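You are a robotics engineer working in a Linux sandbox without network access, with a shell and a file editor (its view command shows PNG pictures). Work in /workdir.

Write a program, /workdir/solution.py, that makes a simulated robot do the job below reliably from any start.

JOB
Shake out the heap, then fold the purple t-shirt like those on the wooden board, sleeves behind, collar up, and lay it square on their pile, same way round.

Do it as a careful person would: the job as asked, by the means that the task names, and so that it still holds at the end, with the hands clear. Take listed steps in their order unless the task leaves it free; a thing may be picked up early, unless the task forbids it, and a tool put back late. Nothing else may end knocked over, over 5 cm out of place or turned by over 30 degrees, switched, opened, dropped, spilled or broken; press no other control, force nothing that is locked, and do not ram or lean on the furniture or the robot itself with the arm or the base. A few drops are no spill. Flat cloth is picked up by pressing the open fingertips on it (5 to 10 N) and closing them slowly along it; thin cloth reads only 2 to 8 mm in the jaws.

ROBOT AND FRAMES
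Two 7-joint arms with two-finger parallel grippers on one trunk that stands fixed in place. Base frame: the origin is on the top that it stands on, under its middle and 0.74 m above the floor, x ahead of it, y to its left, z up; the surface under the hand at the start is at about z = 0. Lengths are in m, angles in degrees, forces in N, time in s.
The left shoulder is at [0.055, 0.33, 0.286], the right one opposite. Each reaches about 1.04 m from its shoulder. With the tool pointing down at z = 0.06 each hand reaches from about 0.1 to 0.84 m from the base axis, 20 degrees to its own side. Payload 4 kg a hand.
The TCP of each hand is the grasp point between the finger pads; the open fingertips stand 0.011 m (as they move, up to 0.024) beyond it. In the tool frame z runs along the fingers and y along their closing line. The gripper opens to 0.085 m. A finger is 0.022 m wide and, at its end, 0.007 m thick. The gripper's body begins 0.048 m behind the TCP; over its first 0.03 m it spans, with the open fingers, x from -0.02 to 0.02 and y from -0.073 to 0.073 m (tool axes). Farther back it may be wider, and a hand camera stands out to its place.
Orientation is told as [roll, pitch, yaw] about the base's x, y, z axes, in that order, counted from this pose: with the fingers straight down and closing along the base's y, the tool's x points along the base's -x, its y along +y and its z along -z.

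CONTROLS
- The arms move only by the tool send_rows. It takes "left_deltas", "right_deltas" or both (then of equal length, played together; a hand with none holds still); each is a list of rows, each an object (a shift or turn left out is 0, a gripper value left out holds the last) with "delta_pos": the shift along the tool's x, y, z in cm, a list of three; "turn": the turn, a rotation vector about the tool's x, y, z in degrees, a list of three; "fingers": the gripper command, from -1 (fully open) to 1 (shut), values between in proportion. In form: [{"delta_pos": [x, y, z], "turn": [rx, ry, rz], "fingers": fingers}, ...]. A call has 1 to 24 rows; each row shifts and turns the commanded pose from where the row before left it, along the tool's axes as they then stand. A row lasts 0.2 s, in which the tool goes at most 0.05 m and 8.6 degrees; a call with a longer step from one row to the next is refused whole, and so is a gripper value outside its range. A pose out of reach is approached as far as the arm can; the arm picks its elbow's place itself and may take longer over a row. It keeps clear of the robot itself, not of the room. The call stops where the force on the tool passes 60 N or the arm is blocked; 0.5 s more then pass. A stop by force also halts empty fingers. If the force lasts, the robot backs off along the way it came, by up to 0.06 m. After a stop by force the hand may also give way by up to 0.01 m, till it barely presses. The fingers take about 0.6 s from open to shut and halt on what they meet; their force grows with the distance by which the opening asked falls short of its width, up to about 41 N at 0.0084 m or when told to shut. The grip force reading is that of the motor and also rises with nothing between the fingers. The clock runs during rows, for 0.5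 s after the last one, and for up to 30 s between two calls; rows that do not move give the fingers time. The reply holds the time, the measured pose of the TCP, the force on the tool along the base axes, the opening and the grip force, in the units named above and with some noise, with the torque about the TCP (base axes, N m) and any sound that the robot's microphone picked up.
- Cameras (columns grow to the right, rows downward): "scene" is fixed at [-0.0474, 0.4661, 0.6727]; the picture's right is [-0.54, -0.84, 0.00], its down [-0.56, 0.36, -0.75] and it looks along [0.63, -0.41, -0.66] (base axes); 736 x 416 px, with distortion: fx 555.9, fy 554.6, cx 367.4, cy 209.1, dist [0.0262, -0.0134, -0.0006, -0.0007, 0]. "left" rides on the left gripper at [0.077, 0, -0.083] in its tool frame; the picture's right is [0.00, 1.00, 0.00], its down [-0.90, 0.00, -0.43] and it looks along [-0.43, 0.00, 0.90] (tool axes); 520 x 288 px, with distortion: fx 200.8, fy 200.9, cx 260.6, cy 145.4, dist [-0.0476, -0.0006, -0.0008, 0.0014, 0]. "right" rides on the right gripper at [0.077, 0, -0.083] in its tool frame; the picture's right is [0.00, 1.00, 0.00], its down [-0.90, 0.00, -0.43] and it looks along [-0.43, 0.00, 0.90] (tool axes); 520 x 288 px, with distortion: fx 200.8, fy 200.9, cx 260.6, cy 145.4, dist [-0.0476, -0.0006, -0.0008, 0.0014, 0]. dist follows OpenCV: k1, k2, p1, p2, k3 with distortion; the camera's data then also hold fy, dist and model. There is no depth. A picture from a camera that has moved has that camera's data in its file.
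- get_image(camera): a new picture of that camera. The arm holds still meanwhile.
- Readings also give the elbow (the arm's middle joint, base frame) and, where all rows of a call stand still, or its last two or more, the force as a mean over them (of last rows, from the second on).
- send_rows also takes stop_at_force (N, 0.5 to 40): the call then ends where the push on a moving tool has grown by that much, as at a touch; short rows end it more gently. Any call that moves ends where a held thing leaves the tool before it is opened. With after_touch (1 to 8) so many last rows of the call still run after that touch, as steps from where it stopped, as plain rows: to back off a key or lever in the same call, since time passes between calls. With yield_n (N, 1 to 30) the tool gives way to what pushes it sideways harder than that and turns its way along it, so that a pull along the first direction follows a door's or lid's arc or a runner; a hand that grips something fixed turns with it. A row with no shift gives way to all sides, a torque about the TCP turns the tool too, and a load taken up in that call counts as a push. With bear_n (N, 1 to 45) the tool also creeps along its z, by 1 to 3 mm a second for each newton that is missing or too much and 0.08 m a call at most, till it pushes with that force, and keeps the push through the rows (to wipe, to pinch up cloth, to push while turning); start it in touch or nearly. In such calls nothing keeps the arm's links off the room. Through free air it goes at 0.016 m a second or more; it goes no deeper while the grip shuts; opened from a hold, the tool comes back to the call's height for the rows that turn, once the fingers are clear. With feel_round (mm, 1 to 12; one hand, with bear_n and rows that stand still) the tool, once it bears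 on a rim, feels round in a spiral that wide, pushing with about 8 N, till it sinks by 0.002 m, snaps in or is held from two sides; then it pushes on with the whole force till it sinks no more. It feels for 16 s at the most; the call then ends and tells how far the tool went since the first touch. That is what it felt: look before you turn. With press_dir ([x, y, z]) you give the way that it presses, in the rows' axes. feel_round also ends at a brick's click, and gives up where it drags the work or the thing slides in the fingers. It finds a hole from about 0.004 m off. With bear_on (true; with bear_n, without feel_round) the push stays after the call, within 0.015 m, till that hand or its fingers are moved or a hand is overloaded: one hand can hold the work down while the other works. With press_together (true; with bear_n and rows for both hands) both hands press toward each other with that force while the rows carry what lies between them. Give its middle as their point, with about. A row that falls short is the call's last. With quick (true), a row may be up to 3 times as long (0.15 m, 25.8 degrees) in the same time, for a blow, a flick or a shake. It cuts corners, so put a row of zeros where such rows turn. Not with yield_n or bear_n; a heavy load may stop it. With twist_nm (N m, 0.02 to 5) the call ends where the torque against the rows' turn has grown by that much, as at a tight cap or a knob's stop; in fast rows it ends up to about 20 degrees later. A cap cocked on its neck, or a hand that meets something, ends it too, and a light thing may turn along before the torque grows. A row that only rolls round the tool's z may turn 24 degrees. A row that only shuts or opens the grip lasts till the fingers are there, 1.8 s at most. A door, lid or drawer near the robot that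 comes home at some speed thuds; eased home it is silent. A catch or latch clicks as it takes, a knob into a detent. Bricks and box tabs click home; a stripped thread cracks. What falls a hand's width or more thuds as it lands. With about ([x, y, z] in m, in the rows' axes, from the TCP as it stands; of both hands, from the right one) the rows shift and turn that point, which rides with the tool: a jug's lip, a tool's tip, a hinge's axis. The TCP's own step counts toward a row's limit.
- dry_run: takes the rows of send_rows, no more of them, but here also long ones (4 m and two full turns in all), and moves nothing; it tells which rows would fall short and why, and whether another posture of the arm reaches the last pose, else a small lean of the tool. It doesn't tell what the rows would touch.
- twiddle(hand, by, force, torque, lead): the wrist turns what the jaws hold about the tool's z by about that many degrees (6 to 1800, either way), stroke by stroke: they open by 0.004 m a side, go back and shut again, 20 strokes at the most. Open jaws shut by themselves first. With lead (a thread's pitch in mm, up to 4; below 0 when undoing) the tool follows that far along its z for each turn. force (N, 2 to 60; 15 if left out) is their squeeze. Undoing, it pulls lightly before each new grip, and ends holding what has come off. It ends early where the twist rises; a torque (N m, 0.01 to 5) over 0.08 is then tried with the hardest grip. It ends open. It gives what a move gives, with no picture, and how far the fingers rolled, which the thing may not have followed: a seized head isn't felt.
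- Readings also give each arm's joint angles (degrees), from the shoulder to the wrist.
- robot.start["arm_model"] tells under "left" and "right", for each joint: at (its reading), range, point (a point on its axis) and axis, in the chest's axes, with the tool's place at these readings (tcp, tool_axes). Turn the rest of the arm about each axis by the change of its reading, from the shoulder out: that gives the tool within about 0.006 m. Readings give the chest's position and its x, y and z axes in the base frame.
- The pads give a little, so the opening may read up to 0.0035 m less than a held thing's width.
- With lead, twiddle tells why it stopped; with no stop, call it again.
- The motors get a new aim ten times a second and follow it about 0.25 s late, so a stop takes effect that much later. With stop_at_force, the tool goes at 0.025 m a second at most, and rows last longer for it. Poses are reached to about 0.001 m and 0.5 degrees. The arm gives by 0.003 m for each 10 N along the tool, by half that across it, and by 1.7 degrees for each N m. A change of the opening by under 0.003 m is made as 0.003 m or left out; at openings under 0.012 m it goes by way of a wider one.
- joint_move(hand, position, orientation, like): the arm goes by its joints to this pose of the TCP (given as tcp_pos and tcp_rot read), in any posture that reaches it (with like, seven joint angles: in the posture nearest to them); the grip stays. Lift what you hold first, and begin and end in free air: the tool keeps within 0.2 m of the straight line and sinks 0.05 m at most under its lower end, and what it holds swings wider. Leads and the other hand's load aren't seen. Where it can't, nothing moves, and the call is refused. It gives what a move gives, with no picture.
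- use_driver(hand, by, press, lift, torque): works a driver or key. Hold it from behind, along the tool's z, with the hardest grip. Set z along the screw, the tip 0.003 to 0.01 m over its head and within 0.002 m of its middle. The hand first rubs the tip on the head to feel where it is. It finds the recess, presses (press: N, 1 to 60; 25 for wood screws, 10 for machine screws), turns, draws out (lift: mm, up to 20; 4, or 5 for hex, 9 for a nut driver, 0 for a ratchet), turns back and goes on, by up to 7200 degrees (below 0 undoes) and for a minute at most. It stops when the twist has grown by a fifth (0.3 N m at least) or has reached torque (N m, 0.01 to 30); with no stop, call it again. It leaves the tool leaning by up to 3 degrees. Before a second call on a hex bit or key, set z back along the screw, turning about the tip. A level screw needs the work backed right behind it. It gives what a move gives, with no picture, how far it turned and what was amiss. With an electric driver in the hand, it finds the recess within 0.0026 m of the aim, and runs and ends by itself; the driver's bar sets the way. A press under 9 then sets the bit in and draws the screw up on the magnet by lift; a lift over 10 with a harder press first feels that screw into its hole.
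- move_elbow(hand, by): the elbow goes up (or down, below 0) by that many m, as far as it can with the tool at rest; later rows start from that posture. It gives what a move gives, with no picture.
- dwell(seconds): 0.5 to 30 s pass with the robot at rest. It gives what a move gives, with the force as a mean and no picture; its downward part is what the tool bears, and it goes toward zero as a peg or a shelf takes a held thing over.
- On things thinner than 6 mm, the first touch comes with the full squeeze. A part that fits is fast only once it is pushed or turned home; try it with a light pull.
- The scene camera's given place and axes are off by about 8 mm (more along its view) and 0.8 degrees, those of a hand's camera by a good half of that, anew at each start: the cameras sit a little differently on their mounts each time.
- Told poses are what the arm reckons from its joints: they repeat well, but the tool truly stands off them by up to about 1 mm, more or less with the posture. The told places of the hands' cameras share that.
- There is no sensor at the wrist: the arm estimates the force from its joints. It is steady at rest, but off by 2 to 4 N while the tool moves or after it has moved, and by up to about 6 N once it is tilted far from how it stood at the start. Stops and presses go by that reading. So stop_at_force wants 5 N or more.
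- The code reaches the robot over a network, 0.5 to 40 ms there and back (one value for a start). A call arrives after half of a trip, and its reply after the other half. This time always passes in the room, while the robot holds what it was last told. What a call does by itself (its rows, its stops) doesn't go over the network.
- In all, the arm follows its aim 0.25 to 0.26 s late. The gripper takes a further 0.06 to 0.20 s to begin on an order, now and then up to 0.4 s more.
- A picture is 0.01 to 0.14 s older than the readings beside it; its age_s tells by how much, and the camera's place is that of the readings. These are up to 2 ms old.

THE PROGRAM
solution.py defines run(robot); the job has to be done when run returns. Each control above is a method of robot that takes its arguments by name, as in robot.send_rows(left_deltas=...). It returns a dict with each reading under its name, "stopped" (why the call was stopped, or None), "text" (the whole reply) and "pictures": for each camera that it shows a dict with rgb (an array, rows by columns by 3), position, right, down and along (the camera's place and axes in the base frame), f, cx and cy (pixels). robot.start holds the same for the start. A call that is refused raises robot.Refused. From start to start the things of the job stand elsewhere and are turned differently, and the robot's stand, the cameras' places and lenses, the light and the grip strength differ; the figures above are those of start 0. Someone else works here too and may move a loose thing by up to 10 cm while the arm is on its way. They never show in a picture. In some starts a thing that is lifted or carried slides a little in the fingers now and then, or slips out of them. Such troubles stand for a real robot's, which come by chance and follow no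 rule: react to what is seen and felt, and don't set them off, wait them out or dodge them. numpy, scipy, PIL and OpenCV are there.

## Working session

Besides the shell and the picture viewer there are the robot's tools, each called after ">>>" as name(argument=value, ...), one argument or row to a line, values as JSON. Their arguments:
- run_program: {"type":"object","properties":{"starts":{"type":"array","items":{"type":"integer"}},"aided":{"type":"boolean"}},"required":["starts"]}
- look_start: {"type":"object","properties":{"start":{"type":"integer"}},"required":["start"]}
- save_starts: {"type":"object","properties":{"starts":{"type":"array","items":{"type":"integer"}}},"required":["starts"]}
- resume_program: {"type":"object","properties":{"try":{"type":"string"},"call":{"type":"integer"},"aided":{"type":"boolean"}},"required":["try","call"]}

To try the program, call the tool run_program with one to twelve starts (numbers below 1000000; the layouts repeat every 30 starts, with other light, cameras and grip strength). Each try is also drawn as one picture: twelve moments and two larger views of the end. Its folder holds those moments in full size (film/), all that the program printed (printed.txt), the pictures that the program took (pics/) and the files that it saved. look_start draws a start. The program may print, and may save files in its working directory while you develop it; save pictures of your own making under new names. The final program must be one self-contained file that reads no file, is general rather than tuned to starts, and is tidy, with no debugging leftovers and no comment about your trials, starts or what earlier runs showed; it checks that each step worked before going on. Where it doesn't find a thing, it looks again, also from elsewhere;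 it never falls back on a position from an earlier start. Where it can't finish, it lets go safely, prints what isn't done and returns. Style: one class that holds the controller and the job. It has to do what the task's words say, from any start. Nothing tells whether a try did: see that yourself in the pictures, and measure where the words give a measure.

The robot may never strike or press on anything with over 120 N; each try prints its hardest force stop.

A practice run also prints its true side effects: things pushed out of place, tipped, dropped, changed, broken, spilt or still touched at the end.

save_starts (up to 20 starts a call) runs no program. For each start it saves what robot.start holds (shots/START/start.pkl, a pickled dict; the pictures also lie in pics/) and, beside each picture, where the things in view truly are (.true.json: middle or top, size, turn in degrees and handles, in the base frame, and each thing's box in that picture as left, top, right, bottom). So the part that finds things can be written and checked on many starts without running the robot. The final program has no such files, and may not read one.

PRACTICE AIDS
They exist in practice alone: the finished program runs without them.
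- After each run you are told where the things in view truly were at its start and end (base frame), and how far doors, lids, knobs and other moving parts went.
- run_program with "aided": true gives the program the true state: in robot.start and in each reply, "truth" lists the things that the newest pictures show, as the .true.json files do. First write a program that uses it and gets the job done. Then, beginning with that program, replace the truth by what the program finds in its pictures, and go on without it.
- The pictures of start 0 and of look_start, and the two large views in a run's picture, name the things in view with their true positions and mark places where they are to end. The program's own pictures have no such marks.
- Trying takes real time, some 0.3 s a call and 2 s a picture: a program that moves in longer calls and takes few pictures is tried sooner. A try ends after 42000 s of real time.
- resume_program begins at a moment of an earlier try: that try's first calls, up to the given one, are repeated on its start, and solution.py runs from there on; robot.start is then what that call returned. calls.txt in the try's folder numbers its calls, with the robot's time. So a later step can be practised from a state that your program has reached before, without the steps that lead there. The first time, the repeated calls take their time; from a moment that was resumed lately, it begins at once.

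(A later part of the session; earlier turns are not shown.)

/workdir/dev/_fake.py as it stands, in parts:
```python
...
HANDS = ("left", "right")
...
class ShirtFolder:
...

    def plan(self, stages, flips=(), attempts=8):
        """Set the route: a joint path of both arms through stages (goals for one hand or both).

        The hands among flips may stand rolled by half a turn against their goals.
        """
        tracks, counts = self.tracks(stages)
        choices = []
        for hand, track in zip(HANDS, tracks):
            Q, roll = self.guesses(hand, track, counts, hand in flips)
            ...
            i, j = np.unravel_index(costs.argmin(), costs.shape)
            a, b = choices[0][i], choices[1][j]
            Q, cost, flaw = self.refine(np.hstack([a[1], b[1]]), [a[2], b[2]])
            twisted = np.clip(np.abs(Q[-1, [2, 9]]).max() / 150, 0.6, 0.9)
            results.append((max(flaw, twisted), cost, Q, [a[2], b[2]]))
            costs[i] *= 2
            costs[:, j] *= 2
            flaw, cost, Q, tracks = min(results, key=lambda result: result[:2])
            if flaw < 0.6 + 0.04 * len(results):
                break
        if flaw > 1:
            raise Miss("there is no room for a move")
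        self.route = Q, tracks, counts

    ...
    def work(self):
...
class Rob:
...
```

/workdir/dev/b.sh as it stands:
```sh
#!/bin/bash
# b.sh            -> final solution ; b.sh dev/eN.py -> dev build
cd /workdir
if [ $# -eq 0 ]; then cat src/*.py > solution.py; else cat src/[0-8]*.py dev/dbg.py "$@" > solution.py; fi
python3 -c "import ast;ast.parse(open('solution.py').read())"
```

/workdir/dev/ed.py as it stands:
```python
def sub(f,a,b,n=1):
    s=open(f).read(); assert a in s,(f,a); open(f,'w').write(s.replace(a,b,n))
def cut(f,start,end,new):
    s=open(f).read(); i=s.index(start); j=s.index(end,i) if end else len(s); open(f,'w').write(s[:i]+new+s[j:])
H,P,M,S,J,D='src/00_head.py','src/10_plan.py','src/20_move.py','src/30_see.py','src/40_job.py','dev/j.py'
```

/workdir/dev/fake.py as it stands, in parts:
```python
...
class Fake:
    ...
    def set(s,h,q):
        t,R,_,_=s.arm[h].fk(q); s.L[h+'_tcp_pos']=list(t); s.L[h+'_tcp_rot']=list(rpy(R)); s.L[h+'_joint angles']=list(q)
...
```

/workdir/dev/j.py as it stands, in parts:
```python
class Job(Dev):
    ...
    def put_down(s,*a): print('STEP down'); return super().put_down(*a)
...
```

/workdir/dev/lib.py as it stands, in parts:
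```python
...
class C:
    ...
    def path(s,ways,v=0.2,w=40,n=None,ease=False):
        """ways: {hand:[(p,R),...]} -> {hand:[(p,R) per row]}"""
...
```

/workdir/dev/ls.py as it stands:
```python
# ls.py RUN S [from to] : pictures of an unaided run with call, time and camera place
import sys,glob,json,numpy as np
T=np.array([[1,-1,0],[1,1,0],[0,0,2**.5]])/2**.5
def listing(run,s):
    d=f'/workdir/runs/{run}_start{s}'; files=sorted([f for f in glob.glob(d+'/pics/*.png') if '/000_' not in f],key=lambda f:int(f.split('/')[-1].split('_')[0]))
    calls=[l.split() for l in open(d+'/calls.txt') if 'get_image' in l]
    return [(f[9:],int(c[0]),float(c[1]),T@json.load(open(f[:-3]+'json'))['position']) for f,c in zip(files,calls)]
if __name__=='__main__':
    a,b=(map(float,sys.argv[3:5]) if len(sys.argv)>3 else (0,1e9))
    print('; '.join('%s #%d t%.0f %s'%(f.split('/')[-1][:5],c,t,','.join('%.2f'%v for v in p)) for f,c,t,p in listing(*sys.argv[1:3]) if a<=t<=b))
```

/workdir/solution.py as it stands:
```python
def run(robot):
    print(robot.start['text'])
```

```bash
cd /workdir && cp old/final_028.py solution.py; cat /tmp/f.txt
```

```text
L21  |tip 0.53/14 |diag 0.45/70 |ab 0.17/56 |hem 0.50/329x2 |turn 0.21/57 |carry 0.70/670x4 |pat 0.27/56 |look |fetch 0.55/168 |down |again56 |tip 0.53/15 |again67 |down |again74
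L20  |tip |diag 0.43/66 |ab 0.21/73 |hem 0.40/235x3 |turn 0.54/156 |carry 0.63/668x4 |pat |look |fetch 0.26/71 |down |again56 |tip |again67 |down |again74
L23  |tip |diag 0.39/88 |ab 0.19/81 |hem 0.79/325x5 [11/63 Llim3:4.9 LR4:2.8] |turn 0.59/179x3 |carry 0.41/566 0.44/47 |pat 0.29/47 |look |fetch 0.50/117 |down |again56 |tip |again67 |down |again74
L22  |tip |diag 0.37/54 |ab 0.15/56 |hem 0.61/221 |turn 0.35/120 |carry 0.52/21 0.79/1144x8 [64/84 Rp1:2.8 Rtwz0:-1.7] |pat 0.38/105x2 0.30/62 0.33/48x2 |look |fetch 0.19/81 |down |again56 |tip |again67 |down |again74
L25  |tip |diag 0.40/70 |ab 0.17/56 |hem 0.51/257x5 |turn 0.21/96 |carry 0.64/622x2 |pat 0.32/51 |look |fetch 0.14/60 |down |again56 |tip |again67 |down |again74
L24  |tip |diag 0.42/59 |ab 0.18/61 |hem 1.97/444x8 [35/64 Rp0:6.9 Rp1:1.8] Trying again: there is no room for a move |hem 0.60/220 |turn 0.37/106 |carry 0.43/590x2 |pat 0.31/46 |look |fetch 0.22/94 |down |again56 |tip |again67 |down |again74
L26  |tip |diag 0.43/64 |ab 0.17/82 |hem 0.41/241x2 |turn 0.54/356x4 |carry 1.06/55x8 [10/12 Rpost9:4.5 Rnat0:-2.1] NOTE twisted 117 Trying again: there is no room for a move |carry 0.59/678x3 NOTE twisted 105 |pat |look |fetch 0.40/125 |down |again56 |tip |again67 |down |again74
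L27  |tip |diag 0.40/71 |ab 0.18/60 |hem 0.46/269x5 |turn 0.19/76 |carry 0.65/698x2 |pat |look |fetch 0.15/65 |down |again56 |tip |again67 |down |again74
L28  |tip |diag 0.45/72 |ab 0.21/77 |hem 0.41/226x3 |turn 0.47/154 |carry 0.53/686 |pat 0.33/48 |look |fetch 0.32/71 |down |again56 |tip |again67 |down |again74
L29  |tip |diag 0.45/68 |ab 0.23/78 |hem 0.40/237x2 |turn 0.37/131 |carry 0.54/23 0.50/621x2 |pat |look |fetch 0.38/126 |down |again56 |tip |again67 |down |again74
L0  |tip |diag 0.40/64 |ab 0.21/68 |hem 0.46/297x4 |turn 0.19/76 |carry 0.58/467 |pat 0.42/73 |look |fetch 0.27/97 |down |again56 |tip |again67 |down |again74
L1  |tip |diag 0.43/69 |ab 0.18/53 |hem 0.55/312x4 |turn 0.20/67 |carry 0.53/647x2 0.39/47 |pat 0.29/51 |look |fetch 0.13/60 |down |again56 |tip |again67 |down |again74
L2  |tip |diag 0.47/72 |ab 0.22/71 |hem 0.41/235 |turn 0.51/159 |carry 0.57/680 |pat 0.32/46 |look |fetch 0.27/91 |down |again56 |tip |again67 |down |again74
L3  |tip |diag 0.45/76 |ab 0.22/74 |hem 0.41/239x3 |turn 0.48/159 |carry 0.62/638x2 |pat |look |fetch 0.30/77 |down |again56 |tip |again67 |down |again74
L4  |tip |diag 0.36/66 |ab 0.17/74 |hem 0.42/251x2 |turn 0.47/156 |carry 0.48/622 |pat |look |fetch 0.47/135 |down |again56 |tip |again67 |down |again74
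L5  |tip |diag 0.48/90 |ab 0.19/54 |hem 0.55/256x5 |turn 0.20/76 |carry 0.81/810x6 [68/86 Ltwz0:3.5 Rp0:-2.8] m0.82 0.48/47 |pat |look |fetch 0.24/60 |down |again56 |tip |again67 |down |again74
```

```bash
cd /workdir && python3 - <<'E'
exec(open('dev/ed.py').read())
sub(P,"attempts=8","attempts=14")
sub(P,"if flaw < 0.6 + 0.04 * len(results):","if flaw < 0.6 + 0.022 * len(results):")
E
cat > dev/e26.py <<'E'


import copy,io,contextlib
ROUNDS=1
class Job(Job):
    inner=False; step=''
    def check(s,ok):
        super().check(ok)
        if s.inner or len(s.holders)<2 or s.step not in _os.environ.get('ST','carry'): return
        for h in HANDS:
            c=copy.copy(s); c.inner=True; c.aim=dict(s.aim); c.stopped=set(); r=copy.copy(s.robot.r); r.cmd=dict(r.cmd); c.robot=Rob(r); c.robot.job=c; c.random=np.random.default_rng(1)
            c.holds=lambda x,l=0:x==h; out=io.StringIO()
            with contextlib.redirect_stdout(out): c.put_down()
            print('SLIP',s.step,'holder',h,s.aim[h][0].round(2),'->',c.aim[h][0].round(2),*[l.split()[2]+'x'+l.split()[6] for l in out.getvalue().split('\n') if 'plan flaw' in l],flush=True)
    def spread_by_end(s,*a): s.step='spread'; return super().spread_by_end(*a)
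    def lay_by_hem(s): s.step='hem'; return super().lay_by_hem()
    def fold_in_half(s): s.step='turn'; return super().fold_in_half()
    def fold_onto_pile(s): s.step='carry'; return super().fold_onto_pile()
    def pat(s,p): pass
    def inspect(s,p): pass
def exp(robot):
    Job(robot).work()
E
dev/b.sh dev/j.py dev/e26.py; cp solution.py dev/_fake.py; export OMP_NUM_THREADS=1 OPENBLAS_NUM_THREADS=1 SOL=dev/_fake.py; (python3 -u dev/fake.py 0 > /tmp/a.txt 2>&1 &); (ST="spread hem turn" python3 -u dev/fake.py 23 > /tmp/b.txt 2>&1 &); python3 dev/ls.py 028 23 150 240; sleep 420; grep -hE "SLIP|Error|ERR" /tmp/a.txt /tmp/b.txt
```

```text
081_r #63 t159 -0.00,-0.50,0.56; 084_l #65 t162 0.24,0.15,0.53
SLIP carry holder left [0.08 0.34 0.53] -> [0.4  0.06 0.21] 0.26x1 0.10x1 0.08x1
SLIP carry holder right [0.3  0.36 0.53] -> [0.4  0.06 0.22] 0.27x1 0.09x1 0.08x1
SLIP carry holder left [-0.13  0.01  0.8 ] -> [0.4  0.06 0.21] 0.12x1 0.09x1 0.08x1
SLIP carry holder right [0.04 0.17 0.81] -> [0.4  0.06 0.22] 0.27x1 0.17x1 0.08x1
SLIP carry holder left [-0.45 -0.26  0.92] -> [0.4  0.06 0.21] 0.31x1 0.08x1 0.07x1
SLIP carry holder right [-0.29 -0.1   0.92] -> [0.4  0.06 0.22] 0.26x1 0.11x1 0.09x1
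SLIP carry holder left [-0.23 -0.42  0.58] -> [0.4  0.06 0.21] 0.40x1 0.08x1 0.07x1
SLIP carry holder right [-0.04 -0.31  0.57] -> [0.39 0.06 0.23] 0.30x1 0.17x1 0.22x2
SLIP carry holder left [-0.2  -0.38  0.53] -> [0.4  0.06 0.21] 0.19x1 0.08x1 0.07x1
SLIP carry holder right [ 0.   -0.31  0.52] -> [0.41 0.06 0.23] 0.31x1 0.18x1 0.20x1
SLIP carry holder left [-0.13 -0.58  0.3 ] -> [0.4  0.06 0.21] 0.19x1 0.10x1 0.07x1
SLIP carry holder right [ 0.09 -0.53  0.29] -> [0.41 0.05 0.23] 0.31x1 0.18x2 0.21x1
SLIP carry holder left [-0.23 -0.34  0.07] -> [0.4  0.06 0.21] 0.33x1 0.09x1 0.08x1
SLIP carry holder right [-0.02 -0.27  0.07] -> [0.4  0.06 0.22] 0.29x1 0.19x1 0.08x1
SLIP spread holder left [0.   0.35 0.65] -> [0.4  0.06 0.21] 0.12x1 0.05x1 0.07x1
SLIP spread holder right [ 0.41 -0.06  0.65] -> [0.4  0.06 0.22] 0.25x1 0.22x1 0.08x1
SLIP spread holder left [-0.06  0.31  0.62] -> [0.4  0.06 0.21] 0.13x1 0.05x1 0.07x1
SLIP spread holder right [ 0.36 -0.1   0.62] -> [0.4  0.06 0.22] 0.24x1 0.20x1 0.08x1
SLIP spread holder left [0.38 0.35 0.16] -> [0.41 0.06 0.21] 0.13x1 0.15x1 0.04x1
SLIP spread holder right [ 0.42 -0.07  0.36] -> [0.4  0.06 0.22] 0.37x1 0.12x1 0.07x1
SLIP spread holder left [0.   0.35 0.67] -> [0.4  0.06 0.21] 0.17x1 0.05x1 0.07x1
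SLIP spread holder right [ 0.41 -0.06  0.67] -> [0.4  0.06 0.22] 0.29x1 0.12x1 0.07x1
SLIP spread holder left [-0.05  0.31  0.64] -> [0.4  0.06 0.21] 0.13x1 0.05x1 0.07x1
SLIP spread holder right [ 0.36 -0.1   0.64] -> [0.4  0.06 0.22] 0.29x1 0.12x1 0.07x1
SLIP spread holder left [0.23 0.35 0.1 ] -> [0.4  0.06 0.21] 0.21x1 0.06x1 0.07x1
SLIP spread holder right [0.42 0.17 0.1 ] -> [0.41 0.06 0.22] 0.27x1 0.19x1 0.08x1
SLIP hem holder left [0.23 0.36 0.74] -> [0.4  0.06 0.21] 0.49x2 0.07x1 0.07x1
SLIP hem holder right [ 0.23 -0.06  0.74] -> [0.4  0.06 0.22] 0.24x1 0.18x1 0.13x1
SLIP hem holder left [0.16 0.36 0.72] -> [0.4  0.06 0.21] 0.42x1 0.06x1 0.08x1
SLIP hem holder right [ 0.16 -0.06  0.72] -> [0.4  0.06 0.22] 0.28x1 0.18x1 0.12x1
SLIP hem holder left [0.45 0.37 0.51] -> [0.4  0.06 0.21] 0.45x1 0.05x1 0.08x1
SLIP hem holder right [ 0.46 -0.07  0.51] -> [0.39 0.06 0.22] 0.28x1 0.16x1 0.14x1
SLIP hem holder left [0.11 0.36 0.08] -> [0.41 0.06 0.21] 0.33x1 0.15x1 0.04x1
SLIP hem holder right [ 0.11 -0.07  0.1 ] -> [0.4  0.06 0.22] 0.26x1 0.24x1 0.07x1
SLIP turn holder left [0.26 0.36 0.43] -> [0.41 0.06 0.21] 0.14x1 0.14x1 0.04x1
SLIP turn holder right [ 0.26 -0.06  0.43] -> [0.4  0.06 0.22] 0.19x1 0.09x1 0.08x1
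SLIP turn holder left [0.31 0.36 0.45] -> [0.41 0.06 0.21] 0.14x1 0.14x1 0.04x1
SLIP turn holder right [ 0.31 -0.06  0.45] -> [0.4  0.06 0.22] 0.19x1 0.09x1 0.08x1
SLIP turn holder left [0.35 0.36 0.21] -> [0.41 0.06 0.21] 0.13x1 0.14x1 0.04x1
SLIP turn holder right [ 0.35 -0.06  0.21] -> [0.4  0.06 0.22] 0.33x1 0.08x1 0.08x1
SLIP turn holder left [0.09 0.36 0.02] -> [0.41 0.06 0.21] 0.18x1 0.13x1 0.04x1
SLIP turn holder right [ 0.09 -0.06  0.02] -> [0.4  0.06 0.22] 0.25x1 0.08x1 0.07x1
```

```bash
cd /workdir && fs=$(python3 - <<'E'
import sys; sys.path.insert(0,'dev')
from ls import listing
for s in (23,26,123,22,21,28,20):
    for f,c,t,p in listing('028',s):
        if 'left' in f and abs(p[2]-.53)<.008 and p[0]>.2: print(f)
E
); K="x=(0,.52),y=(-.2,.6),res=.0016" C=4 python3 dev/see.py $fs
```

```text
(no output)
```

View /workdir/pics/t.png

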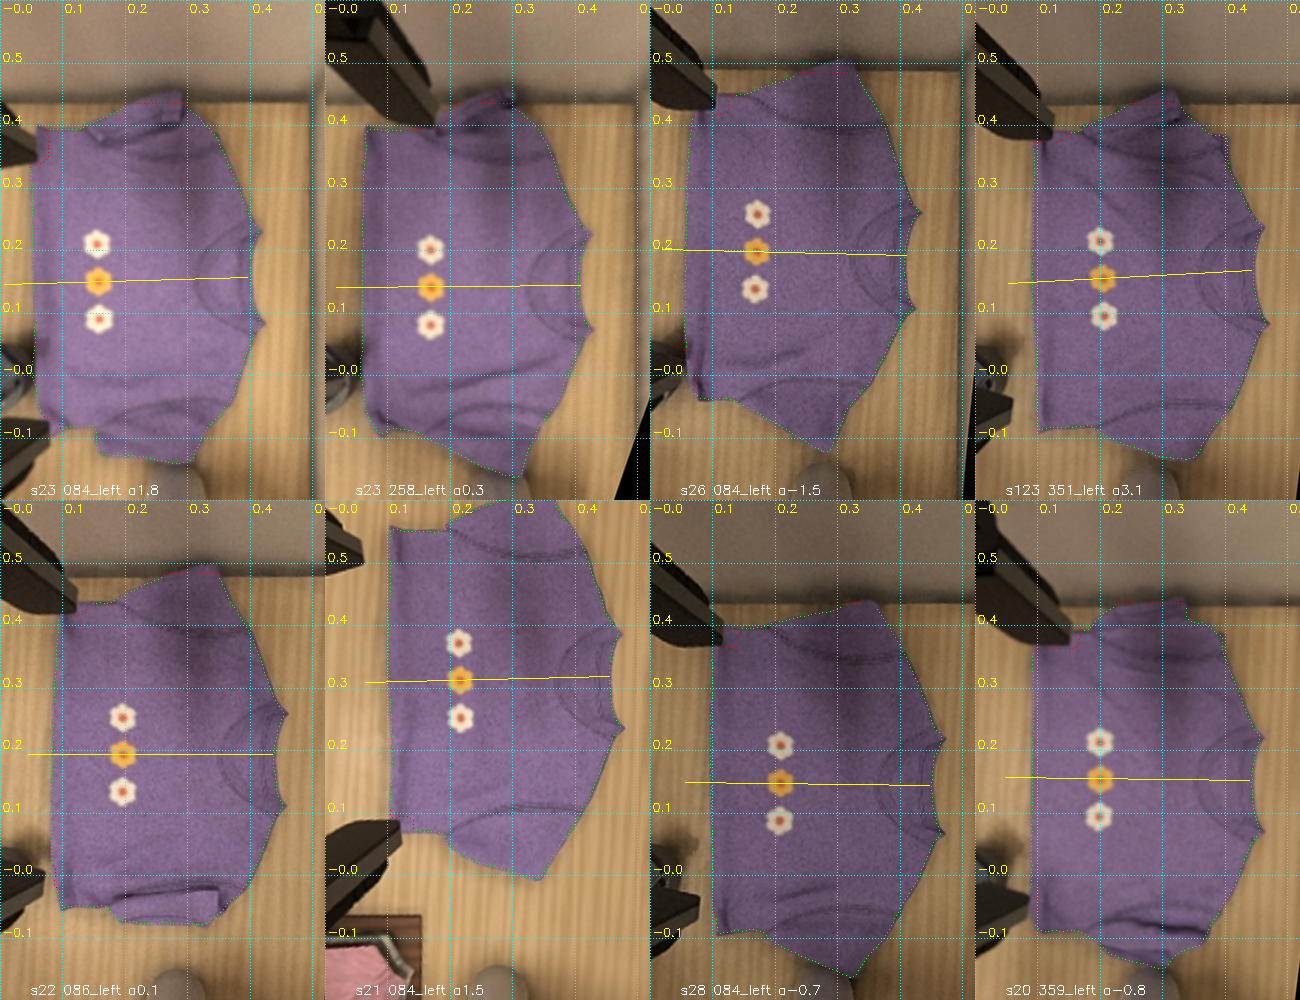

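```bash
cd /workdir && ls -la . src dev old | head -150
```

```text
.:
total 132
drwxr-xr-x  10 agent agent  4096 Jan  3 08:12 .
drwxr-xr-x  22 root  root   4096 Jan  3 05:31 ..
drwxr-xr-x   2 agent agent  4096 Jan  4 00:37 dev
drwxr-xr-x  50 agent agent  4096 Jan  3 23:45 keep
drwxr-xr-x  11 agent agent  4096 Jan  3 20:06 old
drwxr-xr-x   2 agent agent  4096 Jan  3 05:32 pics
drwxr-xr-x 161 agent agent  4096 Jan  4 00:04 runs
drwxr-xr-x  33 agent agent  4096 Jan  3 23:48 shots
-rw-r--r--   1 agent agent 81541 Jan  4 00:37 solution.py
drwxr-xr-x   2 agent agent  4096 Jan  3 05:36 src
drwxr-xr-x   3 agent agent  4096 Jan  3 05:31 start0

dev:
total 384
drwxr-xr-x  2 agent agent  4096 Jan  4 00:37 .
drwxr-xr-x 10 agent agent  4096 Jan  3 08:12 ..
-rw-r--r--  1 agent agent 81541 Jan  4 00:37 _fake.py
-rwxr-xr-x  1 agent agent   259 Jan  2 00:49 b.sh
-rw-r--r--  1 agent agent  1220 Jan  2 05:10 body.py
-rw-r--r--  1 agent agent  1627 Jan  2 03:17 c1.py
-rw-r--r--  1 agent agent  6928 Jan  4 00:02 dbg.py
-rw-r--r--  1 agent agent   966 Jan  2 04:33 dims.py
-rw-r--r--  1 agent agent   623 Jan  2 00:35 e1.py
-rw-r--r--  1 agent agent  2532 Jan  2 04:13 e10.py
-rw-r--r--  1 agent agent  3439 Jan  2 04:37 e11.py
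-rw-r--r--  1 agent agent   352 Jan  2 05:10 e12.py
-rw-r--r--  1 agent agent   604 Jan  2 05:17 e13.py
-rw-r--r--  1 agent agent   371 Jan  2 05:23 e14.py
-rw-r--r--  1 agent agent    49 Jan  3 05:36 e15.py
-rw-r--r--  1 agent agent  1931 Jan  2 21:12 e16.py
-rw-r--r--  1 agent agent   810 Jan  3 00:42 e17.py
-rw-r--r--  1 agent agent   645 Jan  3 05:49 e18.py
-rw-r--r--  1 agent agent   426 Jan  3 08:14 e19.py
-rw-r--r--  1 agent agent   639 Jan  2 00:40 e2.py
-rw-r--r--  1 agent agent  2132 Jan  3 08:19 e20.py
-rw-r--r--  1 agent agent    44 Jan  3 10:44 e21.py
-rw-r--r--  1 agent agent   692 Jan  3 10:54 e22.py
-rw-r--r--  1 agent agent   978 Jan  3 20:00 e23.py
-rw-r--r--  1 agent agent    47 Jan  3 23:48 e24.py
-rw-r--r--  1 agent agent  1117 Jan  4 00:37 e26.py
-rw-r--r--  1 agent agent   288 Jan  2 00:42 e3.py
-rw-r--r--  1 agent agent   788 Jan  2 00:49 e4.py
-rw-r--r--  1 agent agent  2411 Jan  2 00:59 e5.py
-rw-r--r--  1 agent agent   104 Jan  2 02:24 e6.py
-rw-r--r--  1 agent agent  1065 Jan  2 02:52 e7.py
-rw-r--r--  1 agent agent   642 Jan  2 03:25 e8.py
-rw-r--r--  1 agent agent   672 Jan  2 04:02 e9.py
-rw-r--r--  1 agent agent   343 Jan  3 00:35 ed.py
-rwxr-xr-x  1 agent agent   536 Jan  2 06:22 f.sh
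-rw-r--r--  1 agent agent  2104 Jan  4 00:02 fake.py
-rw-r--r--  1 agent agent  1941 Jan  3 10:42 fin.py
-rw-r--r--  1 agent agent  1622 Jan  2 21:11 flap.py
-rw-r--r--  1 agent agent  1496 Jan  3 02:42 gap.py
-rw-r--r--  1 agent agent  1881 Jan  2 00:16 geo.py
-rw-r--r--  1 agent agent  1646 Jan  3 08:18 hang.py
-rw-r--r--  1 agent agent  3193 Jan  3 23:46 insp.py
-rw-r--r--  1 agent agent  4118 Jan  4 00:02 j.py
-rw-r--r--  1 agent agent  1515 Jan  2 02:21 k1.py
-rw-r--r--  1 agent agent  2872 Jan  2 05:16 k2.py
-rw-r--r--  1 agent agent   341 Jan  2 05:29 k3.py
-rwxr-xr-x  1 agent agent   170 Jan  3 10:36 keep.sh
-rw-r--r--  1 agent agent  1979 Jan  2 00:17 kin.py
-rw-r--r--  1 agent agent  1201 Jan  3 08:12 lay.py
-rw-r--r--  1 agent agent  8682 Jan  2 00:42 lib.py
-rw-r--r--  1 agent agent   777 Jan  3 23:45 ls.py
-rwxr-xr-x  1 agent agent   122 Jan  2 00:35 mk.sh
-rw-r--r--  1 agent agent   654 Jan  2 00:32 mont.py
-rw-r--r--  1 agent agent  1052 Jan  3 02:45 pin.py
-rw-r--r--  1 agent agent   871 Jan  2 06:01 pl.py
-rw-r--r--  1 agent agent   565 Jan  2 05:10 postov.py
-rw-r--r--  1 agent agent   584 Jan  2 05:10 postpics.py
-rw-r--r--  1 agent agent  1145 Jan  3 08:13 pv.py
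-rw-r--r--  1 agent agent   676 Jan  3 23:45 raw.py
-rw-r--r--  1 agent agent  1166 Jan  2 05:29 rep.py
-rw-r--r--  1 agent agent  1134 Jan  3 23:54 rounds.py
-rw-r--r--  1 agent agent  3449 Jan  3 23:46 see.py
-rwxr-xr-x  1 agent agent   375 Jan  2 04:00 sheet.sh
-rw-r--r--  1 agent agent  1808 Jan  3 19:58 skew.py
-rwxr-xr-x  1 agent agent   314 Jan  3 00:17 sum.sh
-rw-r--r--  1 agent agent  1354 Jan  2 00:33 t1.py
-rw-r--r--  1 agent agent   449 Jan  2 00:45 t2.py
-rw-r--r--  1 agent agent   882 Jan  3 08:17 tk.py
-rw-r--r--  1 agent agent  1504 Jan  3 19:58 top.py
-rw-r--r--  1 agent agent  1896 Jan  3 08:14 tri.py
-rw-r--r--  1 agent agent  1392 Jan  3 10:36 var.py
-rw-r--r--  1 agent agent  2632 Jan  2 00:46 vis.py
-rw-r--r--  1 agent agent  1874 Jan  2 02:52 x.py

old:
total 112
drwxr-xr-x 11 agent agent  4096 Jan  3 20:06 .
drwxr-xr-x 10 agent agent  4096 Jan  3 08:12 ..
-rw-r--r--  1 agent agent 68894 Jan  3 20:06 final_028.py
drwxr-xr-x  2 agent agent  4096 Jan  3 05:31 src1
drwxr-xr-x  2 agent agent  4096 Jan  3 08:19 src_ctx10a
drwxr-xr-x  2 agent agent  4096 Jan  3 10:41 src_ctx11a
drwxr-xr-x  2 agent agent  4096 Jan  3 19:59 src_ctx12a
drwxr-xr-x  2 agent agent  4096 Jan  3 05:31 src_ctx4
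drwxr-xr-x  2 agent agent  4096 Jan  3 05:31 src_ctx5
drwxr-xr-x  2 agent agent  4096 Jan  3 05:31 src_ctx7a
drwxr-xr-x  2 agent agent  4096 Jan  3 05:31 src_ctx8a
drwxr-xr-x  2 agent agent  4096 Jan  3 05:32 src_ctx9a

src:
total 92
drwxr-xr-x  2 agent agent  4096 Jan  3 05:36 .
drwxr-xr-x 10 agent agent  4096 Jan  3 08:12 ..
-rw-r--r--  1 agent agent  9453 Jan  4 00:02 00_head.py
-rw-r--r--  1 agent agent 18732 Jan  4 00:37 10_plan.py
-rw-r--r--  1 agent agent  8354 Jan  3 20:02 20_move.py
-rw-r--r--  1 agent agent 11252 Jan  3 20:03 30_see.py
-rw-r--r--  1 agent agent 21587 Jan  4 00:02 40_job.py
-rw-r--r--  1 agent agent    48 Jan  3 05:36 90_run.py
```

```bash
cd /workdir && cat dev/b.sh dev/j.py dev/e22.py dev/e26.py dev/e15.py; wc src/*
```

```text
#!/bin/bash
# b.sh            -> final solution ; b.sh dev/eN.py -> dev build
cd /workdir
if [ $# -eq 0 ]; then cat src/*.py > solution.py; else cat src/[0-8]*.py dev/dbg.py "$@" > solution.py; fi
python3 -c "import ast;ast.parse(open('solution.py').read())"
class Job(Dev):
    def snap(s):
        if not FAKE: s.robot.get_image(camera='scene')
    def shake(s,*a,**k):
        super().shake(*a,**k); s.snap()
    def take(s,spots,*a,**k):
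        print('TAKE',{h:(p.round(3).tolist(),round(r)) for h,(p,r) in spots.items()}); super().take(spots,*a,**k)
    def seen_close(s,h,p,sh):
        r=super().seen_close(h,p,sh); print('CLOSE',h,(r-p)[:2]); return r
    def plan(s,*a,**k):
        super().plan(*a,**k)
        if _os.environ.get('V'):
            for i in np.cumsum(s.route[2])-1: print('     ',s.route[0][i].round().astype(int))
    def play(s,*a,**k):
        super().play(*a,**k)
        if not FAKE and s.holders:
            if s.aim['left'][0][1]<-.1: s.picture('left'); s.picture('right')
            elif k.get('ease'): s.snap()
    def judge(s,faults,c):
        print('HALF' if 'half' in c else 'FINAL',np.round(faults,2)); super().judge(np.array(faults)*s.lee(c),c)
    def lee(s,c): return 1
    def fetch(s,*a): print('STEP fetch'); return super().fetch(*a)
    def feel(s,*a):
        r=super().feel(*a); print('FELT',r); return r
    def find_print(s,sh,up):
        r=super().find_print(sh,up)
        if r: print('PRINT',r[0],round(azimuth(r[1]),1),'area %.4f'%(len(sh.marks)*CELL**2),np.sqrt(np.abs(np.linalg.eigvalsh(np.cov(sh.marks.T))))[1:].round(4))
        return r
    def find_pile(s):
        r=super().find_pile(); print('PILE',r.middle,azimuth(r.up),r.length,r.width); return r
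    def hang_by_tip(s,*a): print('STEP tip'); return super().hang_by_tip(*a)
    def spread_by_end(s,w,*a): print('STEP diag' if w[1]>0 else 'STEP ab'); return super().spread_by_end(w,*a)
    def lay_by_hem(s): print('STEP hem'); return super().lay_by_hem()
    def fold_in_half(s): print('STEP turn'); return super().fold_in_half()
    def fold_onto_pile(s,*a): print('STEP carry'); return super().fold_onto_pile(*a)
    def inspect(s,*a): print('STEP look'); return super().inspect(*a)
    def pat(s,*a): print('STEP pat'); return super().pat(*a)
    def hang_again(s,h,g): print('STEP again%.0f'%(100*g)); return super().hang_again(h,g)
    def put_down(s,*a): print('STEP down'); return super().put_down(*a)
if FAKE:
    class Job(Job):
        def holds(s,h,l=0): return True
        def picture(s,h,reply=None): return super().picture(h,reply) if reply else None
        def shape(s,*a,**k): return Shape((s.to_table@s.robot.truth[0]['centre'])[None],None,np.ones(3),None,None)
        def seen_close(s,h,p,sh): return p
        def find_tip(s,sh,way=None):
            if way is None or not s.holders: return s.to_table@s.robot.truth[0]['own_corners'][2],toward(-10)
            return (V(.2,.31,0),toward(165)) if way[1]>0 else (V(.19,min(s.walls[1]-.27,.33),0),toward(175))
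        def find_hem(s,sh):
            s.hems=getattr(s,'hems',0)+1
            if s.hems<=int(_os.environ.get('NOHEM',0)): return None
            return [(at(g.p,0)+.012*k*toward(225),toward(228-45*k)) for k,g in zip((1,-1),s.spread(.195+np.clip(0.7*(s.walls.sum()-.98),0,.04),.46,0).values())]
        def find_print(s,sh,up): return None if s.aim['right'][0][2]>.08 and s.aim['right'][0][0]>.3 and not getattr(s,'laid',0) else (s.lane(s.walls[0]-.13,0),X)
        def lay_by_hem(s): super().lay_by_hem(); s.laid=1
        def edge(s,sh,p,w): return p+.235*w
        def measure_half(s,l): return Packet(s.lane(max(s.walls[0]-.43,.085)+.15,0),X,.36,FOLDED_WIDTH)
        def inspect(s,pile):
            print('STEP look'); s.look_behind(pile.middle); s.look(WHOLE_VIEW); s.look_behind(s.behind()); f=s.find_tip
            s.find_tip=lambda *a:(pile.middle-.18*pile.up+.14*left_of(pile.up),toward(135)); s.holds=lambda h,l=0:h=='left'; s.feel=lambda h,o:s.aim[h][0]-.03*UP
            s.fetch(1); s.find_tip=f; s.holds=lambda h,l=0:h=='right'; s.hang_by_tip(None); s.look(END_VIEW); s.hang_again('right',.67); s.look(END_VIEW); s.by_end=True; s.put_down(); s.look(WHOLE_VIEW)
        def measure_packet(s,sh):
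            L=layout(s.robot); pc,pa=pile_of(L) if L in _PILES else (V(-.05,s.walls[1]-.96,.047),(L*7)%35-15)
            return Packet(pc,toward(pa),.35,.28)




class Job(Job):
    halves=0; finals=0
    def lee(s,c):
        L=layout(s.robot)
        if 'half' in c:
            s.halves+=1
            if s.halves==1 and L in (1,13,7,16):
                if L in (1,13): s.sleeve_side=toward(60)
                return 999
            return .6
        s.finals+=1
        return 999 if s.finals==1 and L not in (1,13,7,16) else 0
    def hang_by_tip(s):
        if s.reading['time_s']>600: raise TimeoutError
        super().hang_by_tip()
    def pat(s,p):
        if not FAKE:
            print('STEP pre'); s.look_behind(p.middle)
        super().pat(p)
def exp(robot):
    try: Job(robot).work()
    except TimeoutError: print('Not done: time')


import copy,io,contextlib
ROUNDS=1
class Job(Job):
    inner=False; step=''
    def check(s,ok):
        super().check(ok)
        if s.inner or len(s.holders)<2 or s.step not in _os.environ.get('ST','carry'): return
        for h in HANDS:
            c=copy.copy(s); c.inner=True; c.aim=dict(s.aim); c.stopped=set(); r=copy.copy(s.robot.r); r.cmd=dict(r.cmd); c.robot=Rob(r); c.robot.job=c; c.random=np.random.default_rng(1)
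            c.holds=lambda x,l=0:x==h; out=io.StringIO()
            with contextlib.redirect_stdout(out): c.put_down()
            print('SLIP',s.step,'holder',h,s.aim[h][0].round(2),'->',c.aim[h][0].round(2),*[l.split()[2]+'x'+l.split()[6] for l in out.getvalue().split('\n') if 'plan flaw' in l],flush=True)
    def spread_by_end(s,*a): s.step='spread'; return super().spread_by_end(*a)
    def lay_by_hem(s): s.step='hem'; return super().lay_by_hem()
    def fold_in_half(s): s.step='turn'; return super().fold_in_half()
    def fold_onto_pile(s): s.step='carry'; return super().fold_onto_pile()
    def pat(s,p): pass
    def inspect(s,p): pass
def exp(robot):
    Job(robot).work()


ROUNDS=1
def exp(robot):
    Job(robot).work()
  211  1438  9453 src/00_head.py
  315  2348 18732 src/10_plan.py
  149   957  8354 src/20_move.py
  184  1354 11252 src/30_see.py
  397  2601 21587 src/40_job.py
    4     3    48 src/90_run.py
 1260  8701 69426 total
```

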